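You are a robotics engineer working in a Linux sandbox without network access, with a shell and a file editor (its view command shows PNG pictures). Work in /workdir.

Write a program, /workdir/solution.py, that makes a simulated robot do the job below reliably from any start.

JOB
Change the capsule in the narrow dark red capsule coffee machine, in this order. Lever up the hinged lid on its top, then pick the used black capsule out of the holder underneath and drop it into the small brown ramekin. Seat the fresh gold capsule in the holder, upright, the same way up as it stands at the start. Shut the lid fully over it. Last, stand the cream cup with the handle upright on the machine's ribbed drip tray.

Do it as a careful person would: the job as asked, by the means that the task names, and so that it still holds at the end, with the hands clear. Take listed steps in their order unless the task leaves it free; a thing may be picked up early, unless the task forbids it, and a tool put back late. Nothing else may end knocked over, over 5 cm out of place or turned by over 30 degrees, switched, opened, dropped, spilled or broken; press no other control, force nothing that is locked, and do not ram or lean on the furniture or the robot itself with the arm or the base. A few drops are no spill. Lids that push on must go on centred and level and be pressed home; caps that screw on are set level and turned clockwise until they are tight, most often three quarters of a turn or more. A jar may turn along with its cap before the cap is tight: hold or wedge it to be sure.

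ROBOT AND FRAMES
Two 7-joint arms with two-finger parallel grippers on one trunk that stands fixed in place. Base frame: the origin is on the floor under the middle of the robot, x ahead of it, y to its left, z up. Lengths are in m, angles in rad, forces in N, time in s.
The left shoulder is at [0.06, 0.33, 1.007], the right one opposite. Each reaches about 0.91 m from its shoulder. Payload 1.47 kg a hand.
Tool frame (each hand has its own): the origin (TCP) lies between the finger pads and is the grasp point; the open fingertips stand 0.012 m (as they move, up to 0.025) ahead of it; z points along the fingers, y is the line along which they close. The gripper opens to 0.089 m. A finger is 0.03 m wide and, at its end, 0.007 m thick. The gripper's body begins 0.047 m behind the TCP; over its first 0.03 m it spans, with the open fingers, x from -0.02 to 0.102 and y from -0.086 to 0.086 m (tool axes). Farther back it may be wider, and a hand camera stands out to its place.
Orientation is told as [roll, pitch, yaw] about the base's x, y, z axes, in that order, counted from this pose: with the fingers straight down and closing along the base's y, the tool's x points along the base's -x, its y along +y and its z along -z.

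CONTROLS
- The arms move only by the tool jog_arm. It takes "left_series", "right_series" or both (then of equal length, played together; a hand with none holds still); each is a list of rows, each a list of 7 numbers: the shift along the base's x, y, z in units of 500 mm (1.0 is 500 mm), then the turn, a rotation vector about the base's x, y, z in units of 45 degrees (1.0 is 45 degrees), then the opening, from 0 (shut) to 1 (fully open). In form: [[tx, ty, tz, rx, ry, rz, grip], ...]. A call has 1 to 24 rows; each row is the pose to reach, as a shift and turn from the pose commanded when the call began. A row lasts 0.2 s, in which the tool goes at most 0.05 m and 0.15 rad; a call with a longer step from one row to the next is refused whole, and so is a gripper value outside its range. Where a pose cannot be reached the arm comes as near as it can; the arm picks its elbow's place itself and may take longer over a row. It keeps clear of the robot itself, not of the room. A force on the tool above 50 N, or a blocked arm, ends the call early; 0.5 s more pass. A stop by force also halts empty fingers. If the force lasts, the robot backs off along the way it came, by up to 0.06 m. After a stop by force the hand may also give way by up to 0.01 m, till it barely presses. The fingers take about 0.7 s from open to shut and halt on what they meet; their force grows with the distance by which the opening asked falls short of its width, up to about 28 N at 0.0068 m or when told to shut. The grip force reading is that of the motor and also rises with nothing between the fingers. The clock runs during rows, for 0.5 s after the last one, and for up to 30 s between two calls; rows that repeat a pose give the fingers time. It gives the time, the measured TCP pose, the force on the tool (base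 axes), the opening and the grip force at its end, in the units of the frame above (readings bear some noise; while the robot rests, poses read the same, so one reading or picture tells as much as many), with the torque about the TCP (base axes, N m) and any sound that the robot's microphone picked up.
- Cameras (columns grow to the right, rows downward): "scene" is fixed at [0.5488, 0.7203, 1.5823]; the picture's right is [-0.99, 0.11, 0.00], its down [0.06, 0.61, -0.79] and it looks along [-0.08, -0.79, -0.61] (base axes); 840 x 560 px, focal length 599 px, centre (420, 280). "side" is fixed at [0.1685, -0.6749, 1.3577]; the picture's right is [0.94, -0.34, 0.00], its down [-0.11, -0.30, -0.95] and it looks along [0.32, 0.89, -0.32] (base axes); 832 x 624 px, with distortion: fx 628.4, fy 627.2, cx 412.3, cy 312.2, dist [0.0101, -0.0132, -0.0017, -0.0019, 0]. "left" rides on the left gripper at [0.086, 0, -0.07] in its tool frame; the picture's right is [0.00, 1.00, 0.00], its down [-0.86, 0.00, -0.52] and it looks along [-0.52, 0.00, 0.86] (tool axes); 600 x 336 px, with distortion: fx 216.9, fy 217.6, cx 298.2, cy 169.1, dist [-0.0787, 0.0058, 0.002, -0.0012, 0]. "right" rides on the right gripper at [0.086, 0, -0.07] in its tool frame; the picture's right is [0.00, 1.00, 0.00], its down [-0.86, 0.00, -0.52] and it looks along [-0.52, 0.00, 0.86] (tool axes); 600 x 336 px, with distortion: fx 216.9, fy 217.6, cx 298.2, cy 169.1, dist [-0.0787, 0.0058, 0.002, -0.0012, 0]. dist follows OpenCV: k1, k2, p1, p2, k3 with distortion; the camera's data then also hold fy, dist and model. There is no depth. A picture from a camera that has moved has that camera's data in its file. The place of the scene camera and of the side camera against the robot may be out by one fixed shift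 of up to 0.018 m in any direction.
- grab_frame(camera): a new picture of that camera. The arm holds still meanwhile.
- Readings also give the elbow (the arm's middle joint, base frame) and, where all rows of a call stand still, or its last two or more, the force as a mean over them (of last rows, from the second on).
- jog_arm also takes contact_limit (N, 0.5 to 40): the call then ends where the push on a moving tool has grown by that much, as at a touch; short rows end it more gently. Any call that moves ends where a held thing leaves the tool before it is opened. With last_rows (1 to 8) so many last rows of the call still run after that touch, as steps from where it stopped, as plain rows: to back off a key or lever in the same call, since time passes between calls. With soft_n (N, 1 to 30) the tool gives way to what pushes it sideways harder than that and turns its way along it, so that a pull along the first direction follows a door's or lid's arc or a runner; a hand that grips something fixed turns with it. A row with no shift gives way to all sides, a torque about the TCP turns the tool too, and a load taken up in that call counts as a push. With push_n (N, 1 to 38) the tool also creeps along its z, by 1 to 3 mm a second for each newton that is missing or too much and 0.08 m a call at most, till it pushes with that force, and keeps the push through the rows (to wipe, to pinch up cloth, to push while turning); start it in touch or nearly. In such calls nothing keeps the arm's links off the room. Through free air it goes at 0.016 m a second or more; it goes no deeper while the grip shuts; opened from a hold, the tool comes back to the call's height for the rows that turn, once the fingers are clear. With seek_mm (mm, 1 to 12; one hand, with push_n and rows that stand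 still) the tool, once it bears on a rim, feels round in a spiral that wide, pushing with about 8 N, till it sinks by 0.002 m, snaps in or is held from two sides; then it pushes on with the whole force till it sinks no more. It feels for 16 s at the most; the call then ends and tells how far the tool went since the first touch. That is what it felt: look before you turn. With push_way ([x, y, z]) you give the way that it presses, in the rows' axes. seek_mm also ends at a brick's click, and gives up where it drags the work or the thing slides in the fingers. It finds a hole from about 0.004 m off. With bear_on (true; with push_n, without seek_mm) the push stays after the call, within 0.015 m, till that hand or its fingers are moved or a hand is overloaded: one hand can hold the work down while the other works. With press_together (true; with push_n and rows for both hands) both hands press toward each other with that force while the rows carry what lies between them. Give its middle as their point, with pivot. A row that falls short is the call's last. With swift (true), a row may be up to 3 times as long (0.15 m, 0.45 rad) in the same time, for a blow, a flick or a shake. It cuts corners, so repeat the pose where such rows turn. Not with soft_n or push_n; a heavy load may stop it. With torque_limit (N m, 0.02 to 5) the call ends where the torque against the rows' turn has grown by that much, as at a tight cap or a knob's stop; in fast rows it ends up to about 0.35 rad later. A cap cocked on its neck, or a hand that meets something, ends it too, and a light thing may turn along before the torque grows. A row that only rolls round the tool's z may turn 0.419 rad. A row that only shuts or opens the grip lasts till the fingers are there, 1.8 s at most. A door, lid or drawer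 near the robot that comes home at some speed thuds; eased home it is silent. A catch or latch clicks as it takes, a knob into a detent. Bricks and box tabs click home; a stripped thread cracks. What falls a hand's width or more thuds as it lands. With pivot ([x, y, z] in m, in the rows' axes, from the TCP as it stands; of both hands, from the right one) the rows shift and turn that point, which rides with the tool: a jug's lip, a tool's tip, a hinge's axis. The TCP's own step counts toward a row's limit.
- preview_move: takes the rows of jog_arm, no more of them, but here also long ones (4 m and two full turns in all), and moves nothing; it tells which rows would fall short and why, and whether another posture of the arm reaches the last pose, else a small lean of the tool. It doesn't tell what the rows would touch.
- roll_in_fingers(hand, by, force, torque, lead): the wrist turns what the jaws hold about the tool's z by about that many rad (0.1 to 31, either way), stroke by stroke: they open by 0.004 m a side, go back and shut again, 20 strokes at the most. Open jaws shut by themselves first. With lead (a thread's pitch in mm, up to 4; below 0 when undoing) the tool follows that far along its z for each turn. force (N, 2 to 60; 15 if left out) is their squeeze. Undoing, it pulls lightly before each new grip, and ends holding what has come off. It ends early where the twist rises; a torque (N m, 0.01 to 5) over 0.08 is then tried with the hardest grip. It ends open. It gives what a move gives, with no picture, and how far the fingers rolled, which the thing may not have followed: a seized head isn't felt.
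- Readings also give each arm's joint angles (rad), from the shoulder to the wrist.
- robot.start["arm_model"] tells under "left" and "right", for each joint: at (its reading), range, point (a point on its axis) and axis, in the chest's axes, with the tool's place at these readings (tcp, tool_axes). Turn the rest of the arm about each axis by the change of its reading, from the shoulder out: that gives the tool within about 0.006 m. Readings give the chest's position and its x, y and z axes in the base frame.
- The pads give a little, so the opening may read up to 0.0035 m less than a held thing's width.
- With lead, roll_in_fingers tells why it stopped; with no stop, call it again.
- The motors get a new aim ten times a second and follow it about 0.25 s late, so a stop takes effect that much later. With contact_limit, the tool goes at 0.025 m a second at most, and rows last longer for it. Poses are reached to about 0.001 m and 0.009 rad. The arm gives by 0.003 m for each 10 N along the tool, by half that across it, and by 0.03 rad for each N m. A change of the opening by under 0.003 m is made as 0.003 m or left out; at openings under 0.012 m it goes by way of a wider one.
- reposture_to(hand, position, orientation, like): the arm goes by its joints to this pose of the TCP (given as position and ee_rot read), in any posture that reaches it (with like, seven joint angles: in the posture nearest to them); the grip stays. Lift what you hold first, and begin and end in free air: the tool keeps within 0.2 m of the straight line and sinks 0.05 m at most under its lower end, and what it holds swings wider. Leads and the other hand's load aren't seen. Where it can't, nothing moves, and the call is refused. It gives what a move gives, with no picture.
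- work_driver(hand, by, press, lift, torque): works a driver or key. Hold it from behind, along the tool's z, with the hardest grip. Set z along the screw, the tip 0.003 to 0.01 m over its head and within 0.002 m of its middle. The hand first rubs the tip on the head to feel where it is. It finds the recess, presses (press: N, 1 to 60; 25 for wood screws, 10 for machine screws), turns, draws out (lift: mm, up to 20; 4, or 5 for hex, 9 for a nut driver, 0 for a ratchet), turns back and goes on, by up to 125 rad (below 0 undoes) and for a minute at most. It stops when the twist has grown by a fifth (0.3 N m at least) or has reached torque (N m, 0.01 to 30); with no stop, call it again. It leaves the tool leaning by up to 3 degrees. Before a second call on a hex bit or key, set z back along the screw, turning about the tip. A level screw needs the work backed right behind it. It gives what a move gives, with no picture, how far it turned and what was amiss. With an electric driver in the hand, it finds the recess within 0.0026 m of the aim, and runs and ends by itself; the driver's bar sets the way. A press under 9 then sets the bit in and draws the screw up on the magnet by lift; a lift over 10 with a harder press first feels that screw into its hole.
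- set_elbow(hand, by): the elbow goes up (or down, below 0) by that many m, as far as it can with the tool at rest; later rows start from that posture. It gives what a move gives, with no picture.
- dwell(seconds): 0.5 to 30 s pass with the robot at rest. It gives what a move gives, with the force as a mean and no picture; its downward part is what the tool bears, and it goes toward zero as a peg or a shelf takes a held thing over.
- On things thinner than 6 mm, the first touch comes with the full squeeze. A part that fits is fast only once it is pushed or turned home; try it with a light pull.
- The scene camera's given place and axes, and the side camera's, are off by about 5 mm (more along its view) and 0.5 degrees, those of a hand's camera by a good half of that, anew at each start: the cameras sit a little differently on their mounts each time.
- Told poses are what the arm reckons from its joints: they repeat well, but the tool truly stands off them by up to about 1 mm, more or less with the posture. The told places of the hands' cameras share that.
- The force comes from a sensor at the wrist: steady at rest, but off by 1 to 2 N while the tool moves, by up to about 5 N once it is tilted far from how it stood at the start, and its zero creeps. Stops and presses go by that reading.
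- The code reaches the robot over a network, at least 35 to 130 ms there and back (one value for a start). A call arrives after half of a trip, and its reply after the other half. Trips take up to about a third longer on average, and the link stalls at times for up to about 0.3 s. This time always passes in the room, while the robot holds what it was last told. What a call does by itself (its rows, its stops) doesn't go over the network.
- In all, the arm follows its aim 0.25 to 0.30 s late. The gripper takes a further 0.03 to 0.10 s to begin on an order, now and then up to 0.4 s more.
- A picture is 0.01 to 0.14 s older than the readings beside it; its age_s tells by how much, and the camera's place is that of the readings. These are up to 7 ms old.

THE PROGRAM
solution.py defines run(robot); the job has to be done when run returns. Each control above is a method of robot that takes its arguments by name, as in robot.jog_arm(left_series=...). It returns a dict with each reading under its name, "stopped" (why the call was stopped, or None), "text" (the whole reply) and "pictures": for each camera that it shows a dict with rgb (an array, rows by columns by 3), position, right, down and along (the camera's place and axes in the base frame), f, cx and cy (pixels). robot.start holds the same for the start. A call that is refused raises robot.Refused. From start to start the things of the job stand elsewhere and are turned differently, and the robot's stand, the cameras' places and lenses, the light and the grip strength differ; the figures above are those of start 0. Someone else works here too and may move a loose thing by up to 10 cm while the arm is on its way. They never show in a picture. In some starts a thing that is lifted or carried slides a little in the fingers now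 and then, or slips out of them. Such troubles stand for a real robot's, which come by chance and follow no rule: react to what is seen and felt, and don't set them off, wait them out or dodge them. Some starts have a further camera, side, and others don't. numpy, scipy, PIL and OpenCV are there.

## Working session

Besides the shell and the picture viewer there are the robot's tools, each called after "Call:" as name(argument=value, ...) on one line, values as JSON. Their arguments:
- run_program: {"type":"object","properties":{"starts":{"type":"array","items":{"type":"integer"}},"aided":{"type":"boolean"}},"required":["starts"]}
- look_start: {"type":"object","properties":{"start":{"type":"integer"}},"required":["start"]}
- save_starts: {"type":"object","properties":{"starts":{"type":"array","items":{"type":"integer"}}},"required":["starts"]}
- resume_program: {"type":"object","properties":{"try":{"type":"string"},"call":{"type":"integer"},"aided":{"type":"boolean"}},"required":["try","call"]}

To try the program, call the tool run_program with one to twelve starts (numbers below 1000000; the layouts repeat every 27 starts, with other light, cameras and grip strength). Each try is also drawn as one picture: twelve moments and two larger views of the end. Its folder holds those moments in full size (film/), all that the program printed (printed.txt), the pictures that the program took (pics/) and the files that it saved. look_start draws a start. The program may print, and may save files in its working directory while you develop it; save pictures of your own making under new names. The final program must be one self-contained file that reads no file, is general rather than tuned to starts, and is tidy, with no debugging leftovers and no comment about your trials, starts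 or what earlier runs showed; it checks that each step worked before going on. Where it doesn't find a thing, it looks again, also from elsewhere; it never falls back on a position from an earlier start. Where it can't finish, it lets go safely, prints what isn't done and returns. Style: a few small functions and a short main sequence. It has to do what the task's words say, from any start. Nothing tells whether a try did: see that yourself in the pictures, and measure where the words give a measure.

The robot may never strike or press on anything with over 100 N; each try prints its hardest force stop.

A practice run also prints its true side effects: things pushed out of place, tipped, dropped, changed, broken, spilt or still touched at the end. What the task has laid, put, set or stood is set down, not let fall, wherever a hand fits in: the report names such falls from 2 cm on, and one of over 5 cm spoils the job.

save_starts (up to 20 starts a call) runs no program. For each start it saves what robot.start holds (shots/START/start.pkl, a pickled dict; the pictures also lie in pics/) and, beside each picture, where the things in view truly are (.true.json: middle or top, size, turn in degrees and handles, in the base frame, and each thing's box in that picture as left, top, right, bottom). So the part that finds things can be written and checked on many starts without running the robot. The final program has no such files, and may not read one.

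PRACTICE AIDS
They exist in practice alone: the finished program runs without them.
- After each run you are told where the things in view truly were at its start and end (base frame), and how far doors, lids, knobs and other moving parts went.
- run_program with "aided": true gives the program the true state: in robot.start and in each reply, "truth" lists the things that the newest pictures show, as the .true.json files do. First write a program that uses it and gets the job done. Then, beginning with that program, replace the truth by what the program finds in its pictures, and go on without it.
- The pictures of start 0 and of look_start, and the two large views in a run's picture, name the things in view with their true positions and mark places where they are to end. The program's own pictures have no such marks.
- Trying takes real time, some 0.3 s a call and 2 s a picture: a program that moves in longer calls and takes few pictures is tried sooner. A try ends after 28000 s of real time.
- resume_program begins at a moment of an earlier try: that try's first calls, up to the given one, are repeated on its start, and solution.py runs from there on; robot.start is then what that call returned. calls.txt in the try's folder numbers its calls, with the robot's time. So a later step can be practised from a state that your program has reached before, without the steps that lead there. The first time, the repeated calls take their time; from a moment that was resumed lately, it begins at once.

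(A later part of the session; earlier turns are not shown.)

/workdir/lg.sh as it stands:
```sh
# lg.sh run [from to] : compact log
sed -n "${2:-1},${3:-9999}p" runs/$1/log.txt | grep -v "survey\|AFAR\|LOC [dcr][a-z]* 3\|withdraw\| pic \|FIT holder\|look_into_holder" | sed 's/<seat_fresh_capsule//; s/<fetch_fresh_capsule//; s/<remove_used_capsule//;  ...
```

Call:
run_program(starts=[1,2,3,4,6,9], aided=true)

```text
start 1: the program ran to its end; ended at 389 s after 302 calls; force stops 1, the hardest at 50 N; side effects: none; picture: runs/018_start1/film.png
truly, at the start (base frame, m): capsule machine lid middle [0.623, 0.09, 1.097], turned to -0.0 degrees (shut 0.0, open 80.0); ramekin middle [0.391, 0.012, 0.881], turned 68.0 degrees; coffee capsule middle [0.46, 0.235, 0.877], turned 180.0 degrees; capsule holder top [0.635, 0.09, 1.065], turned -90.0 degrees; breakfast cup middle [0.479, -0.139, 0.898], turned -61.0 degrees; capsule machine drip tray top [0.622, 0.09, 0.88], turned -90.0 degrees
truly, at the end (base frame, m): capsule machine lid middle [0.625, 0.09, 1.097], turned to -0.0 degrees (shut 0.0, open 80.0); coffee capsule middle [0.402, -0.048, 0.876], turned 89.0 degrees; ramekin middle [0.408, -0.042, 0.881], turned 63.0 degrees; coffee capsule middle [0.636, 0.09, 1.078], turned 11.0 degrees; capsule holder top [0.637, 0.09, 1.065], turned -90.0 degrees; breakfast cup middle [0.619, 0.078, 0.918], turned -57.0 degrees; capsule machine drip tray top [0.624, 0.09, 0.88], turned -90.0 degrees; blender lid middle [0.72, 0.39, 1.222], turned -90.0 degrees; coffee machine lid middle [0.738, -0.23, 1.166], turned to -0.0 degrees (shut 0.0, open 100.0); capsule dish middle [0.5, 0.24, 0.871], turned 180.0 degrees; blender jug middle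 [0.72, 0.365, 1.113], turned -90.0 degrees; blender speed dial middle [0.627, 0.39, 0.945], turned to 0.0 degrees (shut 0.0, open 120.0)
truly, parts that move: capsule machine lid turns from 0 (shut) to 80 (open) degrees: -0 at the start, -0 to 79.7 on the way, -0 at the end; blender speed dial turns from 0 (shut) to 120 (open) degrees: 0 at the start, 0 to 0 on the way, 0 at the end; coffee machine lid turns from 0 (shut) to 100 (open) degrees: -0 at the start, -0 to -0 on the way, -0 at the end; coffee machine switch turns from -7 (shut) to 7 (open) degrees: -7 at the start, -7 to -7 on the way, -7 at the end; capsule machine power switch turns from 0 (shut) to 50 (open) degrees: 0 at the start, 0 to 0.2 on the way, 0.2 at the end; long coffee button slides from 0 (shut) to 3 (open) mm: -0 at the start, -0 to -0 on the way, -0 at the end; candle drawer slides from 0 (shut) to 328 (open) mm: 0 at the start, 0 to 0 on the way, 0 at the end; espresso button slides from 0 (shut) to 3 (open) mm: -0 at the start, -0 to -0 on the way, -0 at the end
remove_used_capsule: the left arm was stopped on its way (injected slip)
seat_fresh_capsule: the left arm was stopped on its way (injected slip)
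Done.
calls 300 previews 72 real 755

start 2: the program ran to its end; ended at 731 s after 537 calls; force stops 0; side effects: capsule tipped; picture: runs/018_start2/film.png
truly, at the start (base frame, m): capsule machine lid middle [0.673, 0.04, 1.097], turned to -0.0 degrees (shut 0.0, open 80.0); ramekin middle [0.438, -0.052, 0.881], turned 154.0 degrees; coffee capsule middle [0.51, 0.185, 0.877], turned 180.0 degrees; capsule holder top [0.685, 0.04, 1.065], turned -90.0 degrees; breakfast cup middle [0.532, -0.369, 0.898], turned 112.0 degrees; capsule machine drip tray top [0.672, 0.04, 0.88], turned -90.0 degrees
truly, at the end (base frame, m): capsule machine lid middle [0.724, 0.041, 1.147], turned to 80.0 degrees (shut 0.0, open 80.0); coffee capsule middle [0.446, -0.135, 0.876], turned 28.0 degrees; ramekin middle [0.457, -0.138, 0.881], turned 150.0 degrees; coffee capsule middle [0.536, -0.052, 0.872], turned 74.0 degrees; capsule holder top [0.686, 0.041, 1.065], turned -90.0 degrees; breakfast cup middle [0.532, -0.369, 0.898], turned 112.0 degrees; capsule machine drip tray top [0.673, 0.041, 0.88], turned -90.0 degrees; blender lid middle [0.77, 0.34, 1.222], turned -90.0 degrees
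truly, parts that move: capsule machine lid turns from 0 (shut) to 80 (open) degrees: -0 at the start, -0 to 80 on the way, 80 at the end; coffee machine switch turns from -7 (shut) to 7 (open) degrees: -7 at the start, -7 to -7 on the way, -7 at the end; kettle lid turns from 0 (shut) to 82 (open) degrees: -0 at the start, -0 to -0 on the way, -0 at the end; kettle switch turns from 0 (shut) to 14 (open) degrees: 0 at the start, 0 to 0 on the way, 0 at the end; coffee machine lid turns from 0 (shut) to 100 (open) degrees: -0 at the start, -0 to -0 on the way, -0 at the end; tea towel drawer slides from 0 (shut) to 328 (open) mm: -0 at the start, -0 to -0 on the way, -0 at the end; capsule machine power switch turns from 0 (shut) to 50 (open) degrees: 0 at the start, 0 to 0.1 on the way, 0.1 at the end; long coffee button slides from 0 (shut) to 3 (open) mm: -0 at the start, -0 to -0 on the way, -0 at the end
remove_used_capsule: the left arm was stopped on its way (injected slip)
seat_fresh_capsule: the left arm was stopped on its way (injected slip)
seat_fresh_capsule: the fresh capsule is not to be seen
seat_fresh_capsule: the fresh capsule is not to be seen
seat_fresh_capsule: the fresh capsule is not to be seen
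seat_fresh_capsule: the fresh capsule is not to be seen
seat_fresh_capsule: the fresh capsule is not to be seen
seat_fresh_capsule: the fresh capsule is not to be seen
seat_fresh_capsule: the fresh capsule is not to be seen
seat_fresh_capsule: the fresh capsule is not to be seen
Not done: seat fresh capsule, shut lid, serve cup
calls 535 previews 163 real 1246

start 3: the program ran to its end; ended at 803 s after 606 calls; force stops 1, the hardest at 50 N; side effects: none; picture: runs/018_start3/film.png
truly, at the start (base frame, m): capsule machine lid middle [0.673, 0.04, 1.097], turned to -0.0 degrees (shut 0.0, open 80.0); ramekin middle [0.586, -0.136, 0.881], turned 162.0 degrees; coffee capsule middle [0.51, 0.185, 0.877], turned 180.0 degrees; capsule holder top [0.685, 0.04, 1.065], turned -90.0 degrees; breakfast cup middle [0.496, -0.268, 0.898], turned 6.0 degrees; capsule machine drip tray top [0.672, 0.04, 0.88], turned -90.0 degrees
truly, at the end (base frame, m): capsule machine lid middle [0.672, 0.052, 1.097], turned to -0.0 degrees (shut 0.0, open 80.0); coffee capsule middle [0.533, -0.105, 0.877], turned 149.0 degrees; ramekin middle [0.529, -0.107, 0.881], turned 157.0 degrees; coffee capsule middle [0.685, 0.052, 1.078], turned 60.0 degrees; capsule holder top [0.685, 0.052, 1.065], turned -93.0 degrees; breakfast cup middle [0.667, 0.064, 0.918], turned 45.0 degrees; capsule machine drip tray top [0.672, 0.052, 0.88], turned -93.0 degrees; blender lid middle [0.77, 0.34, 1.222], turned -90.0 degrees
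truly, parts that move: capsule machine lid turns from 0 (shut) to 80 (open) degrees: -0 at the start, -0 to 80 on the way, -0 at the end; coffee machine switch turns from -7 (shut) to 7 (open) degrees: -7 at the start, -7 to -7 on the way, -7 at the end; coffee machine lid turns from 0 (shut) to 100 (open) degrees: -0 at the start, -0 to -0 on the way, -0 at the end; kettle lid turns from 0 (shut) to 82 (open) degrees: -0 at the start, -0 to -0 on the way, -0 at the end; capsule machine power switch turns from 0 (shut) to 50 (open) degrees: 0 at the start, 0 to 0.1 on the way, 0.1 at the end; kettle switch turns from 0 (shut) to 14 (open) degrees: 0 at the start, 0 to 0 on the way, 0 at the end; candle drawer slides from 0 (shut) to 328 (open) mm: 0 at the start, 0 to 0 on the way, 0 at the end; long coffee button slides from 0 (shut) to 3 (open) mm: -0 at the start, -0 to -0 on the way, -0 at the end
remove_used_capsule: the left arm was stopped on its way (injected slip)
remove_used_capsule: something is in the way of the used capsule
seat_fresh_capsule: the left arm was stopped on its way (injected slip)
seat_fresh_capsule: no place to put the capsule down
seat_fresh_capsule: the left arm was stopped on its way (stopped in row 2 (left hand): the held thing left the tool; the commanded pose is now the measured one)
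seat_fresh_capsule: the left arm was stopped on its way (stopped in row 2 (left hand): the force on the tool passed its limit at 50 N (the readings are from after the stop); the commanded pose is now the measured one)
seat_fresh_capsule: the left arm was stopped on its way (stopped in row 9 (left hand): the held thing left the tool; the commanded pose is now the measured one)
seat_fresh_capsule: the load has slipped from the fingers
Done.
calls 604 previews 160 real 1480

start 4: the program ran to its end; ended at 463 s after 368 calls; force stops 0; side effects: none; picture: runs/018_start4/film.png
truly, at the start (base frame, m): capsule machine lid middle [0.623, 0.14, 1.097], turned to -0.0 degrees (shut 0.0, open 80.0); ramekin middle [0.416, 0.074, 0.881], turned 60.0 degrees; coffee capsule middle [0.46, 0.285, 0.877], turned 180.0 degrees; capsule holder top [0.635, 0.14, 1.065], turned -90.0 degrees; breakfast cup middle [0.531, -0.336, 0.898], turned -78.0 degrees; capsule machine drip tray top [0.622, 0.14, 0.88], turned -90.0 degrees
truly, at the end (base frame, m): capsule machine lid middle [0.673, 0.141, 1.147], turned to 78.8 degrees (shut 0.0, open 80.0); coffee capsule middle [0.493, 0.249, 0.876], turned -46.0 degrees; ramekin middle [0.416, 0.074, 0.881], turned 60.0 degrees; coffee capsule middle [0.46, 0.285, 0.877], turned -180.0 degrees; capsule holder top [0.636, 0.141, 1.065], turned -90.0 degrees; breakfast cup middle [0.531, -0.336, 0.898], turned -78.0 degrees; capsule machine drip tray top [0.623, 0.141, 0.88], turned -90.0 degrees; capsule dish middle [0.5, 0.29, 0.871], turned -180.0 degrees; blender lid middle [0.72, 0.44, 1.222], turned -90.0 degrees; coffee machine lid middle [0.738, -0.18, 1.166], turned to -0.0 degrees (shut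 0.0, open 100.0); blender jug middle [0.72, 0.415, 1.113], turned -90.0 degrees
truly, parts that move: capsule machine lid turns from 0 (shut) to 80 (open) degrees: -0 at the start, -0 to 78.9 on the way, 78.8 at the end; coffee machine lid turns from 0 (shut) to 100 (open) degrees: -0 at the start, -0 to -0 on the way, -0 at the end; coffee machine switch turns from -7 (shut) to 7 (open) degrees: -7 at the start, -7 to -7 on the way, -7 at the end; kettle lid turns from 0 (shut) to 82 (open) degrees: -0 at the start, -0 to -0 on the way, -0 at the end; kettle switch turns from 0 (shut) to 14 (open) degrees: 0 at the start, 0 to 0 on the way, 0 at the end; tea towel drawer slides from 0 (shut) to 328 (open) mm: -0 at the start, -0 to -0 on the way, -0 at the end; long coffee button slides from 0 (shut) to 3 (open) mm: -0 at the start, -0 to -0 on the way, -0 at the end; espresso button slides from 0 (shut) to 3 (open) mm: -0 at the start, -0 to -0 on the way, -0 at the end
remove_used_capsule: the left arm was stopped on its way (injected slip)
remove_used_capsule: the left arm was stopped on its way (stopped in row 8 (left hand): the held thing left the tool; the commanded pose is now the measured one)
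remove_used_capsule: something is in the way of the used capsule
remove_used_capsule: something is in the way of the used capsule
remove_used_capsule: something is in the way of the used capsule
remove_used_capsule: something is in the way of the used capsule
remove_used_capsule: something is in the way of the used capsule
remove_used_capsule: something is in the way of the used capsule
remove_used_capsule: something is in the way of the used capsule
remove_used_capsule: something is in the way of the used capsule
Not done: remove used capsule, seat fresh capsule, shut lid, serve cup
calls 364 previews 111 real 881

start 6: the program ran to its end; ended at 602 s after 523 calls; force stops 0; side effects: none; picture: runs/018_start6/film.png
truly, at the start (base frame, m): capsule machine lid middle [0.673, 0.14, 1.097], turned to -0.0 degrees (shut 0.0, open 80.0); ramekin middle [0.471, 0.103, 0.881], turned 83.0 degrees; coffee capsule middle [0.51, 0.285, 0.877], turned 180.0 degrees; capsule holder top [0.685, 0.14, 1.065], turned -90.0 degrees; breakfast cup middle [0.459, -0.231, 0.898], turned -25.0 degrees; capsule machine drip tray top [0.672, 0.14, 0.88], turned -90.0 degrees
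truly, at the end (base frame, m): capsule machine lid middle [0.727, 0.126, 1.147], turned to 78.2 degrees (shut 0.0, open 80.0); coffee capsule middle [0.464, 0.1, 0.876], turned 75.0 degrees; ramekin middle [0.471, 0.103, 0.881], turned 83.0 degrees; coffee capsule middle [0.511, -0.084, 0.873], turned -9.0 degrees; capsule holder top [0.69, 0.124, 1.065], turned -87.0 degrees; breakfast cup middle [0.459, -0.231, 0.898], turned -25.0 degrees; capsule machine drip tray top [0.677, 0.123, 0.88], turned -87.0 degrees; capsule dish middle [0.55, 0.29, 0.871], turned -180.0 degrees
truly, parts that move: capsule machine lid turns from 0 (shut) to 80 (open) degrees: -0 at the start, -0 to 78.8 on the way, 78.2 at the end; coffee machine switch turns from -7 (shut) to 7 (open) degrees: -7 at the start, -7 to -7 on the way, -7 at the end; coffee machine lid turns from 0 (shut) to 100 (open) degrees: -0 at the start, -0 to -0 on the way, -0 at the end; kettle lid turns from 0 (shut) to 82 (open) degrees: -0 at the start, -0 to -0 on the way, -0 at the end; kettle switch turns from 0 (shut) to 14 (open) degrees: 0 at the start, 0 to 0 on the way, 0 at the end; capsule machine power switch turns from 0 (shut) to 50 (open) degrees: 0 at the start, 0 to 0.1 on the way, 0.1 at the end; candle drawer slides from 0 (shut) to 328 (open) mm: 0 at the start, 0 to 0 on the way, 0 at the end; tea towel drawer slides from 0 (shut) to 328 (open) mm: -0 at the start, -0 to -0 on the way, -0 at the end
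remove_used_capsule: the left arm was stopped on its way (injected slip)
seat_fresh_capsule: the fresh capsule has been moved
seat_fresh_capsule: the left arm was stopped on its way (injected slip)
seat_fresh_capsule: no place to put the capsule down
seat_fresh_capsule: no place to put the capsule down
seat_fresh_capsule: no place to put the capsule down
seat_fresh_capsule: the left arm was stopped on its way (stopped in row 2 (left hand): the held thing left the tool; the commanded pose is now the measured one)
seat_fresh_capsule: no place to put the capsule down
seat_fresh_capsule: no place to put the capsule down
Not done: seat fresh capsule, shut lid, serve cup
calls 521 previews 174 real 1198

start 9: the program ran to its end; ended at 403 s after 289 calls; force stops 0; side effects: none; picture: runs/018_start9/film.png
truly, at the start (base frame, m): capsule machine lid middle [0.673, 0.09, 1.097], turned to -0.0 degrees (shut 0.0, open 80.0); ramekin middle [0.438, 0.001, 0.881], turned -93.0 degrees; coffee capsule middle [0.51, 0.235, 0.877], turned 180.0 degrees; capsule holder top [0.685, 0.09, 1.065], turned -90.0 degrees; breakfast cup middle [0.531, -0.424, 0.898], turned 119.0 degrees; capsule machine drip tray top [0.672, 0.09, 0.88], turned -90.0 degrees
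truly, at the end (base frame, m): capsule machine lid middle [0.672, 0.091, 1.097], turned to -0.0 degrees (shut 0.0, open 80.0); coffee capsule middle [0.436, 0.007, 0.876], turned 94.0 degrees; ramekin middle [0.438, 0.001, 0.881], turned -93.0 degrees; coffee capsule middle [0.683, 0.091, 1.078], turned -178.0 degrees; capsule holder top [0.685, 0.091, 1.065], turned -90.0 degrees; breakfast cup middle [0.643, 0.094, 0.918], turned 171.0 degrees; capsule machine drip tray top [0.672, 0.091, 0.88], turned -90.0 degrees; capsule dish middle [0.55, 0.24, 0.871], turned 180.0 degrees
truly, parts that move: capsule machine lid turns from 0 (shut) to 80 (open) degrees: -0 at the start, -0 to 79.8 on the way, -0 at the end; kettle switch turns from 0 (shut) to 14 (open) degrees: 0 at the start, 0 to 0 on the way, 0 at the end; kettle lid turns from 0 (shut) to 82 (open) degrees: -0 at the start, -0 to -0 on the way, -0 at the end; coffee machine switch turns from -7 (shut) to 7 (open) degrees: -7 at the start, -7 to -7 on the way, -7 at the end; tea towel drawer slides from 0 (shut) to 328 (open) mm: -0 at the start, -0 to -0 on the way, -0 at the end; coffee machine lid turns from 0 (shut) to 100 (open) degrees: -0 at the start, -0 to -0 on the way, -0 at the end; capsule machine power switch turns from 0 (shut) to 50 (open) degrees: 0 at the start, 0 to 0.1 on the way, 0.1 at the end; long coffee button slides from 0 (shut) to 3 (open) mm: -0 at the start, -0 to -0 on the way, -0 at the end
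remove_used_capsule: the left arm was stopped on its way (injected slip)
serve_cup: the right arm was stopped on its way (injected slip)
serve_cup: the cup has been moved
Done.
calls 287 previews 74 real 805
```

```bash
cd /workdir && n=$(grep -n FAULT runs/018_start2/log.txt | tail -1 | cut -d: -f1); W=170 sh lg.sh 018_start2 $n $((n+125)) | sed 's/ F \[[^]]*\]//'
```

```text
 FAULT row 11 of 14
147 203.9 jog l lower_into_holder [0.5893 0.0432 1.1082] g 0.0 q [ 1. 0.1 -0.4 1.7 -0.3 0.9 -2.4] injected slip gold[0.57,-0.025,0.872]/108/36.0
 STUCK the left arm was stopped on its way (injected slip)
148 205.6 jog l let_go [0.5589 0.0434 1.1599] g 0.0 q [ 1. 0. -0.4 1.7 -0.3 1.1 -2.4] 
 HOLDER None
 LOC fresh capsule 3 err [6.6 2.8] 1.1
164 228.5 jog r find<examine [ 0.5497 -0.0304 0.971 ] g 0.0888 q [ 0.9 0.1 -0.3 2.2 -0.3 0.4 -2.6] 
 LOC fresh capsule 1 err [-1.3 -3.3] 0.86
168 230.1 jog r examine [ 0.5548 -0.0323 0.9728] g 0.0888 q [ 0.9 0.1 -0.3 2. -0.1 0.6 -2.7] 
 ATT fresh capsule L err [-1.8 -3.8] 300.0 {'centre': [0.57, -0.025, 0.872], 'yaw': 36.0, 'tilt': 108, 'foot_top_z': [0.851, 0.893]}
173 preview way_to_capsule<pick_up ['row 4, 5, 6 (row 4: joint 7 at its end (1 is at the shoulder); short by 0.019 m and 1.361 ']
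176 239.3 jog l pick_up [ 0.5509 -0.0384 0.9697] g 0.0502 q [ 1.1 0.4 -0.5 1.6 -0.1 1.1 -1.8] 
177 241.1 jog l pick_up [ 0.5627 -0.0316 0.916 ] g 0.0502 q [ 1.1 0.5 -0.4 1.6 -0.1 0.9 -1.8] 
 SHOWS fresh capsule True 0.97
179 243.8 jog l touch<pick_up [ 0.5628 -0.032 0.8866] g 0.0502 q [ 1.1 0.5 -0.4 1.7 -0.1 0.9 -1.8] STOP 8 : touch 
180 244.7 jog l pick_up [ 0.5626 -0.0318 0.8889] g 0.0502 q [ 1.1 0.5 -0.4 1.7 -0.1 0.9 -1.8] 
181 245.9 jog l fingers<grip [ 0.5631 -0.032 0.8913] g 0.0271 q [ 1.1 0.5 -0.4 1.7 -0.1 0.9 -1.8] gold[0.573,-0.026,0.878]/92/30.0
182 247.0 jog l pick_up [ 0.5627 -0.0316 0.9036] g 0.0271 q [ 1.1 0.5 -0.4 1.6 -0.2 0.9 -1.8] gold[0.572,-0.026,0.89]/91/30.0
184 250.0 jog l set_down [ 0.535 -0.0643 0.9087] g 0.0271 q [ 1.1 0.8 -0.5 1.2 0. 1.4 -1.2] gold[0.539,-0.054,0.895]/91/71.0
185 251.9 jog l touch<set_down [ 0.5345 -0.0648 0.8917] g 0.0271 q [ 1.1 0.8 -0.5 1.3 0. 1.3 -1.2] STOP 7 : touch gold[0.538,-0.054,0.878]/91/70.0
186 253.3 jog l fingers<release [ 0.5346 -0.0647 0.8918] g 0.0502 q [ 1.1 0.8 -0.5 1.3 0. 1.3 -1.2] gold[0.536,-0.052,0.872]/108/74.0
187 255.0 jog l set_down [ 0.5279 -0.0837 0.9578] g 0.0502 q [ 1.1 0.8 -0.5 1. 0. 1.5 -1.2] 
188 256.6 jog l set_down [ 0.5334 -0.066 0.9882] g 0.0502 q [ 1.1 0.7 -0.5 1. -0. 1.6 -1.2] 
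 HOLDER None
 LOC fresh capsule 3 err [3.2 3.2] 1.26
208 286.2 jog r find<examine [ 0.5641 -0.0562 0.9704] g 0.0888 q [ 0.8 0.4 -0.3 1.6 0.1 1.2 -2.5] 
 LOC fresh capsule 1 err [ -61.6 -109. ] 0.99
212 289.1 jog r find<examine [ 0.5042 -0.2011 0.9608] g 0.0888 q [ 0.6 0.1 -0.5 2. 0.3 1.2 -2.2] 
 LOC fresh capsule 1 err [-0.8 -1.8] 0.7
218 296.6 jog r find<examine [ 0.584 -0.0669 0.9625] g 0.0888 q [ 0.7 0.6 -0.4 1.2 0.4 1.6 -2.6] 
 LOC fresh capsule 1 err [ -64.6 -114. ] 0.97
224 305.6 jog r find<examine [ 0.5016 -0.2067 0.9622] g 0.0888 q [ 0.7 0.1 -0.5 2. 0.3 1.2 -2.2] 
 LOC fresh capsule 1 err [-0.8 -5.8] 0.69
230 313.9 jog r find<examine [ 0.5837 -0.0714 0.9629] g 0.0888 q [ 0.7 0.6 -0.5 1.2 0.4 1.6 -2.6] 
 LOC fresh capsule 1 err [ -64.6 -112. ] 0.91
 STUCK the fresh capsule is not to be seen
 HOLDER None
 LOC fresh capsule 3 err [1.7 0.7] 1.19
252 345.4 jog r find<examine [ 0.5869 -0.0645 0.9612] g 0.0888 q [ 0.7 0.6 -0.5 1.2 0.4 1.6 -2.6] 
 LOC fresh capsule 1 err [ -66. -119.5] 0.96
258 352.4 jog r find<examine [ 0.5004 -0.2132 0.9613] g 0.0888 q [ 0.8 0. -0.6 2. 0.3 1.2 -2.2] 
 LOC fresh capsule 1 err [-0.3 -2.3] 0.7
264 360.3 jog r find<examine [ 0.5844 -0.0676 0.9629] g 0.0888 q [ 0.7 0.6 -0.5 1.2 0.4 1.6 -2.7] 
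 LOC fresh capsule 1 err [ -64. -116.5] 0.96
270 368.1 jog r find<examine [ 0.5024 -0.2097 0.9606] g 0.0888 q [ 0.8 0.1 -0.7 2. 0.3 1.2 -2.2] 
 LOC fresh capsule 1 err [-0.3 -1.3] 0.72
```

```bash
cd /workdir && n=$(grep -n FAULT runs/018_start4/log.txt | tail -1 | cut -d: -f1); W=190 sh lg.sh 018_start4 $((n-6)) $((n+112)) | sed 's/ F \[[^]]*\]//; s/ q \[[^]]*\]//'
```

```text
 HOLDER used capsule
60 100.0 jog l take_from_holder [0.6329 0.1415 1.127 ] g 0.04 
61 102.2 jog l touch<take_from_holder [0.6329 0.1411 1.1072] g 0.04 STOP 7 : touch ne lid78.8
62 103.1 jog l take_from_holder [0.6328 0.1409 1.1082] g 0.04 
63 104.4 jog l fingers<grip [0.6328 0.1407 1.1084] g 0.024 used[0.636,0.141,1.079]/0/180.0
 FAULT row 1 of 10
64 107.0 jog l take_from_holder [0.6329 0.1417 1.1347] g 0.0 injected slip used[0.638,0.142,1.078]/0/180.0
 STUCK the left arm was stopped on its way (injected slip)
65 108.7 jog l let_go [0.6027 0.142 1.187 ] g 0.0 
 HOLDER used capsule
76 124.4 jog l take_from_holder [0.6347 0.1411 1.1277] g 0.0405 
77 126.6 jog l touch<take_from_holder [0.6348 0.1406 1.107 ] g 0.0405 STOP 7 : touch 
78 127.5 jog l take_from_holder [0.6346 0.1402 1.1078] g 0.0405 
79 128.6 jog l fingers<grip [0.6346 0.1402 1.1079] g 0.024 used[0.639,0.14,1.079]/0/-180.0
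80 130.7 jog l take_from_holder [0.5691 0.1403 1.1354] g 0.0 STOP 8 : the held thing left the tool ['heard: thud'] used[0.535,0.318,0.9]/
 STUCK the left arm was stopped on its way (stopped in row 8 : the held thing left the tool; the commanded pose is now the measured one)
81 132.4 jog l let_go [0.539 0.14 1.1871] g 0.0 used[0.493,0.249,0.876]/109/-46.0
 HOLDER None
98 153.6 jog l find<lies_in_ramekin [0.4597 0.057 1.0227] g 0.0887 
 LOC ramekin 1 err [ 0.2 -0.5] 0.4
 SHOWS used capsule False 0.0
 LOC used capsule 3 err [-3. -0.9] 1.29
104 161.3 jog l find<examine [0.5406 0.2514 0.9609] g 0.0887 
 LOC used capsule 1 err [-0. -2.9] 0.79
108 163.3 jog l examine [0.5002 0.2462 0.9738] g 0.0887 
 ATT used capsule L err [-3. 0.1] 180.0 {'centre': [0.493, 0.249, 0.876], 'yaw': -46.0, 'tilt': 109, 'foot_top_z': [0.85, 0.903]}
110 preview way_to_capsule<pick_up ['row 4, 5, 6, 7 (row 4: joint 2, 7 at its end (1 is at the shoulder); short by 0.002 m and ']
113 167.8 jog l pick_up [0.4899 0.2292 0.9684] g 0.05 
114 168.9 jog l pick_up [0.49 0.2429 0.9162] g 0.05 
 SHOWS used capsule True 0.94
116 170.6 jog l touch<pick_up [0.4895 0.2429 0.9075] g 0.05 STOP 4 : touch e dish[0.5,0.29,0.871]/0/-180.0 used[0.493,0.249,0.876]/108/-46.
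 STUCK something is in the way of the used capsule
117 172.4 jog l let_go [0.4897 0.2221 0.9638] g 0.05 used[0.493,0.249,0.876]/109/-46.0
 HOLDER None
134 194.0 jog l find<lies_in_ramekin [0.461 0.0572 1.0236] g 0.0887 
 LOC ramekin 1 err [0.2 0.5] 0.38
 SHOWS used capsule False 0.0
 LOC used capsule 3 err [-2. 2.1] 1.3
140 201.0 jog l find<examine [0.5422 0.2552 0.9606] g 0.0887 
 LOC used capsule 1 err [-0. -1.9] 0.79
144 203.1 jog l examine [0.5012 0.247 0.9732] g 0.0887 
 ATT used capsule L err [-2.5 0.1] 180.0 {'centre': [0.493, 0.249, 0.876], 'yaw': -46.0, 'tilt': 109, 'foot_top_z': [0.85, 0.903]}
146 preview way_to_capsule<pick_up ['row 4, 5, 6, 7 (row 4: joint 2, 7 at its end (1 is at the shoulder); short by 0.002 m and ']
149 207.7 jog l pick_up [0.4907 0.2291 0.9686] g 0.05 
150 208.8 jog l pick_up [0.4912 0.2433 0.9162] g 0.05 
 SHOWS used capsule True 0.92
152 210.5 jog l touch<pick_up [0.4913 0.2432 0.9074] g 0.05 STOP 4 : touch used[0.493,0.249,0.876]/108/-46.0
 STUCK something is in the way of the used capsule
153 212.2 jog l let_go [0.4906 0.222 0.9635] g 0.05 used[0.493,0.249,0.876]/109/-46.0
```

```bash
cd /workdir && n=$(grep -n FAULT runs/018_start6/log.txt | tail -1 | cut -d: -f1); W=190 sh lg.sh 018_start6 $((n)) $((n+135)) | sed 's/ q \[[^]]*\]//; s/ g 0.088.//'
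```

```text
 FAULT row 8 of 13
163 212.1 jog l lower_into_holder [0.5901 0.1429 1.0527] F [0.5 0.6 0.1] g 0.0 injected slip gold[0.54,0.178,0.872]/109/92.0
 STUCK the left arm was stopped on its way (injected slip)
164 213.7 jog l let_go [0.5601 0.1428 1.104 ] F [0.7 0.5 0. ] g 0.0 
 HOLDER None
 LOC fresh capsule 3 err [-4.1 -2. ] 1.23
183 238.0 jog l find<examine [0.5392 0.2272 0.9602] F [0. 0.5 0.2] 
 LOC fresh capsule 1 err [ 1.9 -2.1] 0.83
187 242.2 jog l examine [0.5505 0.1749 0.9734] F [0. 0.6 0.3] 
 ATT fresh capsule L err [-2.1 2.4] 140.0 {'centre': [0.54, 0.178, 0.872], 'yaw': 92.0, 'tilt': 109, 'foot_top_z': [0.846, 0.899]}
189 preview way_to_capsule<pick_up ['row 4, 5, 6 (row 4: joint 7 at its end (1 is at the shoulder); short by 0.002 m and 1.536 ']
190 preview way_to_capsule<pick_up ['row 4, 5, 6, 7 (row 4: joint 7 at its end (1 is at the shoulder); short by 0.002 m and 2.0']
193 245.7 jog l pick_up [0.5252 0.1653 0.9681] F [ 0.7 0.5 -0.3] g 0.0498 
194 246.7 jog l pick_up [0.5347 0.176 0.9153] F [0.7 0.3 0.4] g 0.0498 
 SHOWS fresh capsule True 0.92
196 249.2 jog l touch<pick_up [0.5345 0.1757 0.8864] F [0.5 0.2 0.6] g 0.0498 STOP 8 : touch 
197 250.0 jog l pick_up [0.5344 0.1757 0.8883] F [0.4 0.2 0.2] g 0.0498 
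198 251.0 jog l fingers<grip [0.5354 0.1746 0.8918] F [0.3 0. 4.8] g 0.0274 gold[0.538,0.178,0.879]/90/50.0
199 252.1 jog l pick_up [0.534 0.1762 0.9031] F [0.2 0.5 0.4] g 0.0274 gold[0.537,0.18,0.89]/90/50.0
200 preview set_down ['row 5, 6, 7 (row 5: joint 7 at its end (1 is at the shoulder); short by 0.009 m and 0.698 ']
201 preview set_down ['row 5, 6, 7 (row 5: joint 7 at its end (1 is at the shoulder); short by 0.002 m and 0.157 ']
202 preview set_down ['row 5, 6, 7 (row 5: joint 7 at its end (1 is at the shoulder); short by 0.008 m and 0.663 ']
203 preview set_down ['row 5, 6, 7 (row 5: joint 7 at its end (1 is at the shoulder); short by 0.002 m and 0.105 ']
204 preview set_down ['row 5, 6, 7 (row 5: joint 7 at its end (1 is at the shoulder); short by 0.008 m and 0.628 ']
205 preview set_down ['row 5 (row 5: the arm is stretched; short by 0.074 m and 4.747 rad; another posture of the']
206 preview set_down ['row 5, 6, 7 (row 5: joint 7 at its end (1 is at the shoulder); short by 0.007 m and 0.593 ']
207 preview set_down ['row 5, 6, 7 (row 5: joint 7 at its end (1 is at the shoulder); short by 0.001 m and 0.07 r']
208 preview set_down ['row 5, 6, 7, 8 (row 5: joint 2, 7 at its end (1 is at the shoulder); short by 0.012 m and ']
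209 preview set_down ['row 5, 6 (row 5: joint 2, 7 at its end (1 is at the shoulder); short by 0.01 m and 0.785 r']
 STUCK no place to put the capsule down
210 254.5 jog l let_go [0.5341 0.1753 0.8916] F [0. 0.9 0.1] g 0.0274 STOP 5 : touch gold[0.537,0.179,0.878]/90/51.0
211 255.9 jog l fingers<let_go [0.5342 0.1754 0.8917] F [ 0.2 0.7 -0.4] g 0.0467 gold[0.542,0.179,0.872]/109/90.0
212 257.5 jog l let_go [0.5209 0.1602 0.9484] F [0.4 0.4 0. ] g 0.0467 
 HOLDER None
 LOC fresh capsule 3 err [-4.8 0.5] 1.28
231 281.1 jog l find<examine [0.5628 0.2234 0.9613] F [-8.5 2.1 3. ] ne lid78.6 holder[0.688,0.141,1.065]//-90.0
 LOC fresh capsule 1 err [0.2 0.4] 0.81
237 287.5 jog l examine [0.5501 0.1796 0.9736] F [0.1 1. 0.5] 
 ATT fresh capsule L err [-1.8 2.9] 140.0 {'centre': [0.542, 0.179, 0.872], 'yaw': 90.0, 'tilt': 109, 'foot_top_z': [0.846, 0.899]}
239 preview way_to_capsule<pick_up ['row 4, 5, 6 (row 4: joint 7 at its end (1 is at the shoulder); short by 0.001 m and 1.536 ']
240 preview way_to_capsule<pick_up ['row 4, 5, 6, 7 (row 4: joint 7 at its end (1 is at the shoulder); short by 0.001 m and 2.0']
243 291.0 jog l pick_up [0.5281 0.1674 0.9684] F [0.3 0.7 0.2] g 0.0502 
244 292.0 jog l pick_up [0.5373 0.1777 0.9157] F [0.3 0.6 0.3] g 0.0502 
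 SHOWS fresh capsule True 0.93
246 294.5 jog l touch<pick_up [0.5365 0.1776 0.8865] F [0.4 0.8 0.9] g 0.0502 STOP 8 : touch 
247 295.4 jog l pick_up [0.5364 0.1775 0.8885] F [0.4 0.9 0.3] g 0.0502 
248 296.4 jog l fingers<grip [0.5371 0.1766 0.8914] F [0.4 0.2 4.5] g 0.027 gold[0.54,0.18,0.878]/90/50.0
249 297.4 jog l pick_up [0.5366 0.1779 0.9034] F [0.6 0.8 0.1] g 0.027 gold[0.54,0.182,0.89]/90/51.0
250 preview set_down ['row 5, 6, 7 (row 5: joint 7 at its end (1 is at the shoulder); short by 0.008 m and 0.663 ']
251 preview set_down ['row 5, 6, 7 (row 5: joint 7 at its end (1 is at the shoulder); short by 0.002 m and 0.122 ']
252 preview set_down ['row 5, 6, 7 (row 5: the arm is stretched; short by 0.059 m and 4.468 rad; another posture ']
253 preview set_down ['row 5, 6, 7 (row 5: the arm is stretched; short by 0.053 m and 3.927 rad; another posture ']
254 preview set_down ['row 5, 6, 7 (row 5: joint 7 at its end (1 is at the shoulder); short by 0.007 m and 0.646 ']
255 preview set_down ['row 5, 6, 7 (row 5: joint 7 at its end (1 is at the shoulder); short by 0.007 m and 0.611 ']
256 preview set_down ['row 5, 6, 7 (row 5: joint 7 at its end (1 is at the shoulder); short by 0.001 m and 0.07 r']
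257 preview set_down ['row 5 (row 5: the arm is stretched; short by 0.075 m and 4.8 rad; another posture of the a']
258 preview set_down ['row 5, 6, 7, 8 (row 5: joint 2, 7 at its end (1 is at the shoulder); short by 0.013 m and ']
259 preview set_down ['row 5, 6 (row 5: joint 2, 7 at its end (1 is at the shoulder); short by 0.01 m and 0.785 r']
 STUCK no place to put the capsule down
260 299.9 jog l let_go [0.537 0.1776 0.8913] F [0.5 1. 0.8] g 0.027 STOP 5 : touch gold[0.54,0.181,0.878]/90/51.0
261 301.3 jog l fingers<let_go [0.536 0.1774 0.8912] F [0.4 0.4 0.2] g 0.0467 gold[0.543,0.181,0.872]/109/89.0
262 302.7 jog l let_go [0.523 0.162 0.9478] F [0.6 0.5 0.7] g 0.0467 
 HOLDER None
 LOC fresh capsule 3 err [-2.5 0. ] 1.23
277 325.2 jog l find<examine [0.5656 0.2254 0.9604] F [-10.9 2.4 2.8] ne lid78.5 holder[0.689,0.141,1.065]//-90.0
 LOC fresh capsule 1 err [-0.5 0. ] 0.81
283 331.6 jog l examine [0.5507 0.1808 0.9738] F [0.3 0.5 0.6] 
 ATT fresh capsule L err [-2. 2.5] 130.0 {'centre': [0.543, 0.181, 0.872], 'yaw': 89.0, 'tilt': 109, 'foot_top_z': [0.846, 0.899]}
285 preview way_to_capsule<pick_up ['row 4, 5, 6 (row 4: joint 7 at its end (1 is at the shoulder); short by 0.002 m and 1.658 ']
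286 preview way_to_capsule<pick_up ['row 4, 5, 6 (row 4: joint 7 at its end (1 is at the shoulder); short by 0.001 m and 1.449 ']
289 334.7 jog l pick_up [0.5259 0.171 0.9679] F [0.5 0.6 0.1] g 0.0502 
290 335.9 jog l pick_up [0.5357 0.1795 0.915 ] F [0.5 0.7 0.2] g 0.0502 
```

```bash
cd /workdir && grep -n "STUCK\|FAULT\|ATT\|STOP.*50 N" runs/018_start3/log.txt | cut -c1-190; echo; for r in 1 2 3 4 6 9; do python3 - <<E
import re
for l in open('runs/018_start$r/log.txt'):
    m=re.search(r' F \[([^\]]*)\]',l)
    if m and not re.search('lid|bar|catch|touch_tray',l.split('[')[0]):
        f=[float(x) for x in m[1].split()]
        if sum(x*x for x in f)>36: print($r,re.sub(' +',' ',l)[:210].strip())
E
done
```

```text
68:    FAULT row 4 of 17
70:    STUCK the left arm was stopped on its way (injected slip)
98:    ATT used capsule I err [-0.3 -0.5] 0.0 {'centre': [0.516, -0.044, 0.873], 'yaw': 126.0, 'tilt': 180, 'foot_top_z': [0.86, 0.887]}
104:    STUCK something is in the way of the used capsule
140:    ATT used capsule I err [-0.2 -0.1] 0.0 {'centre': [0.516, -0.044, 0.873], 'yaw': 126.0, 'tilt': 180, 'foot_top_z': [0.86, 0.887]}
181:    ATT fresh capsule S err [ 0.8 -0.1] 0.0 {'centre': [0.51, 0.185, 0.877], 'yaw': 180.0, 'tilt': 0, 'foot_top_z': [0.864, 0.891]}
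189:    FAULT row 7 of 14
191:    STUCK the left arm was stopped on its way (injected slip)
215:    ATT fresh capsule L err [-2.   2.9] 90.0 {'centre': [0.557, 0.035, 0.872], 'yaw': -167.0, 'tilt': 108, 'foot_top_z': [0.844, 0.9]}
224:    STUCK no place to put the capsule down
254:    ATT fresh capsule L err [-2.5  2.3] 90.0 {'centre': [0.556, 0.035, 0.872], 'yaw': -165.0, 'tilt': 108, 'foot_top_z': [0.844, 0.9]}
295:    ATT fresh capsule S err [-0.6 -0.1] 0.0 {'centre': [0.488, -0.009, 0.873], 'yaw': -130.0, 'tilt': 0, 'foot_top_z': [0.86, 0.887]}
305:    STUCK the left arm was stopped on its way (stopped in row 2 (left hand): the held thing left the tool; the commanded pose is now the measured one)
329:    ATT fresh capsule S err [-0.6 -0.1] 0.0 {'centre': [0.501, -0.011, 0.873], 'yaw': -119.0, 'tilt': 0, 'foot_top_z': [0.86, 0.887]}
338:326 418.9 jog l pick_up<fetch_fresh_capsule [ 0.4994 -0.0105  0.9131] F [-0.6 -1.2 -0.6] o 1 g 0.0 q [ 0.8  0.2 -0.   2.1 -0.7  0.6 -1.8] STOP 2 (left hand): the force on the tool passed
339:    STUCK the left arm was stopped on its way (stopped in row 2 (left hand): the force on the tool passed its limit at 50 N (the readings are from after the stop); the commanded pose is 
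366:    ATT fresh capsule S err [-0.6  0.4] 0.0 {'centre': [0.513, -0.01, 0.873], 'yaw': -119.0, 'tilt': 0, 'foot_top_z': [0.86, 0.887]}
377:    STUCK the left arm was stopped on its way (stopped in row 9 (left hand): the held thing left the tool; the commanded pose is now the measured one)
404:    ATT fresh capsule L err [-3.2  0.3] 170.0 {'centre': [0.519, 0.088, 0.872], 'yaw': -140.0, 'tilt': 109, 'foot_top_z': [0.846, 0.899]}
416:    STUCK the load has slipped from the fingers
441:    ATT fresh capsule L err [-4.2 -1.3] 190.0 {'centre': [0.59, -0.048, 0.872], 'yaw': 105.0, 'tilt': 108, 'foot_top_z': [0.851, 0.893]}
483:    ATT fresh capsule L err [ 1.  -0.4] 0.0 {'centre': [0.532, -0.009, 0.872], 'yaw': -93.0, 'tilt': 108, 'foot_top_z': [0.851, 0.893]}
528:    ATT fresh capsule S err [-0.5 -1. ] 0.0 {'centre': [0.529, 0.005, 0.873], 'yaw': 57.0, 'tilt': 0, 'foot_top_z': [0.86, 0.887]}

3 464 605.7 jog r find<examine [ 0.5672 -0.0415 0.9595] F [-6.9 -3. 1.1] o 1 g 0.0884 q [ 0.4 0.5 0.1 1.4 0.2 1.3 -2.1] ne lid79.9 holder[0.685,0.051,1.065]//-92.0
6 231 281.1 jog l find<examine [0.5628 0.2234 0.9613] F [-8.5 2.1 3. ] o 1 g 0.0885 q [ 0.3 0.2 -0.2 1.8 0.3 1.2 -2.1] ne lid78.6 holder[0.688,0.141,1.065]//-90.0
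6 277 325.2 jog l find<examine [0.5656 0.2254 0.9604] F [-10.9 2.4 2.8] o 0 g 0.0885 q [ 0.5 0.2 -0.4 1.8 0.3 1.3 -2.2] ne lid78.5 holder[0.689,0.141,1.065]//-90.0
6 345 387.5 jog l fingers<grip [0.5369 0.1853 0.9052] F [-1.4 1.5 11.7] o 1 g 0.0152 q [ 0.9 -0. -0.6 2.4 -0.2 0.4 -2.8] gold[0.551,0.181,0.873]/111/91.0
```

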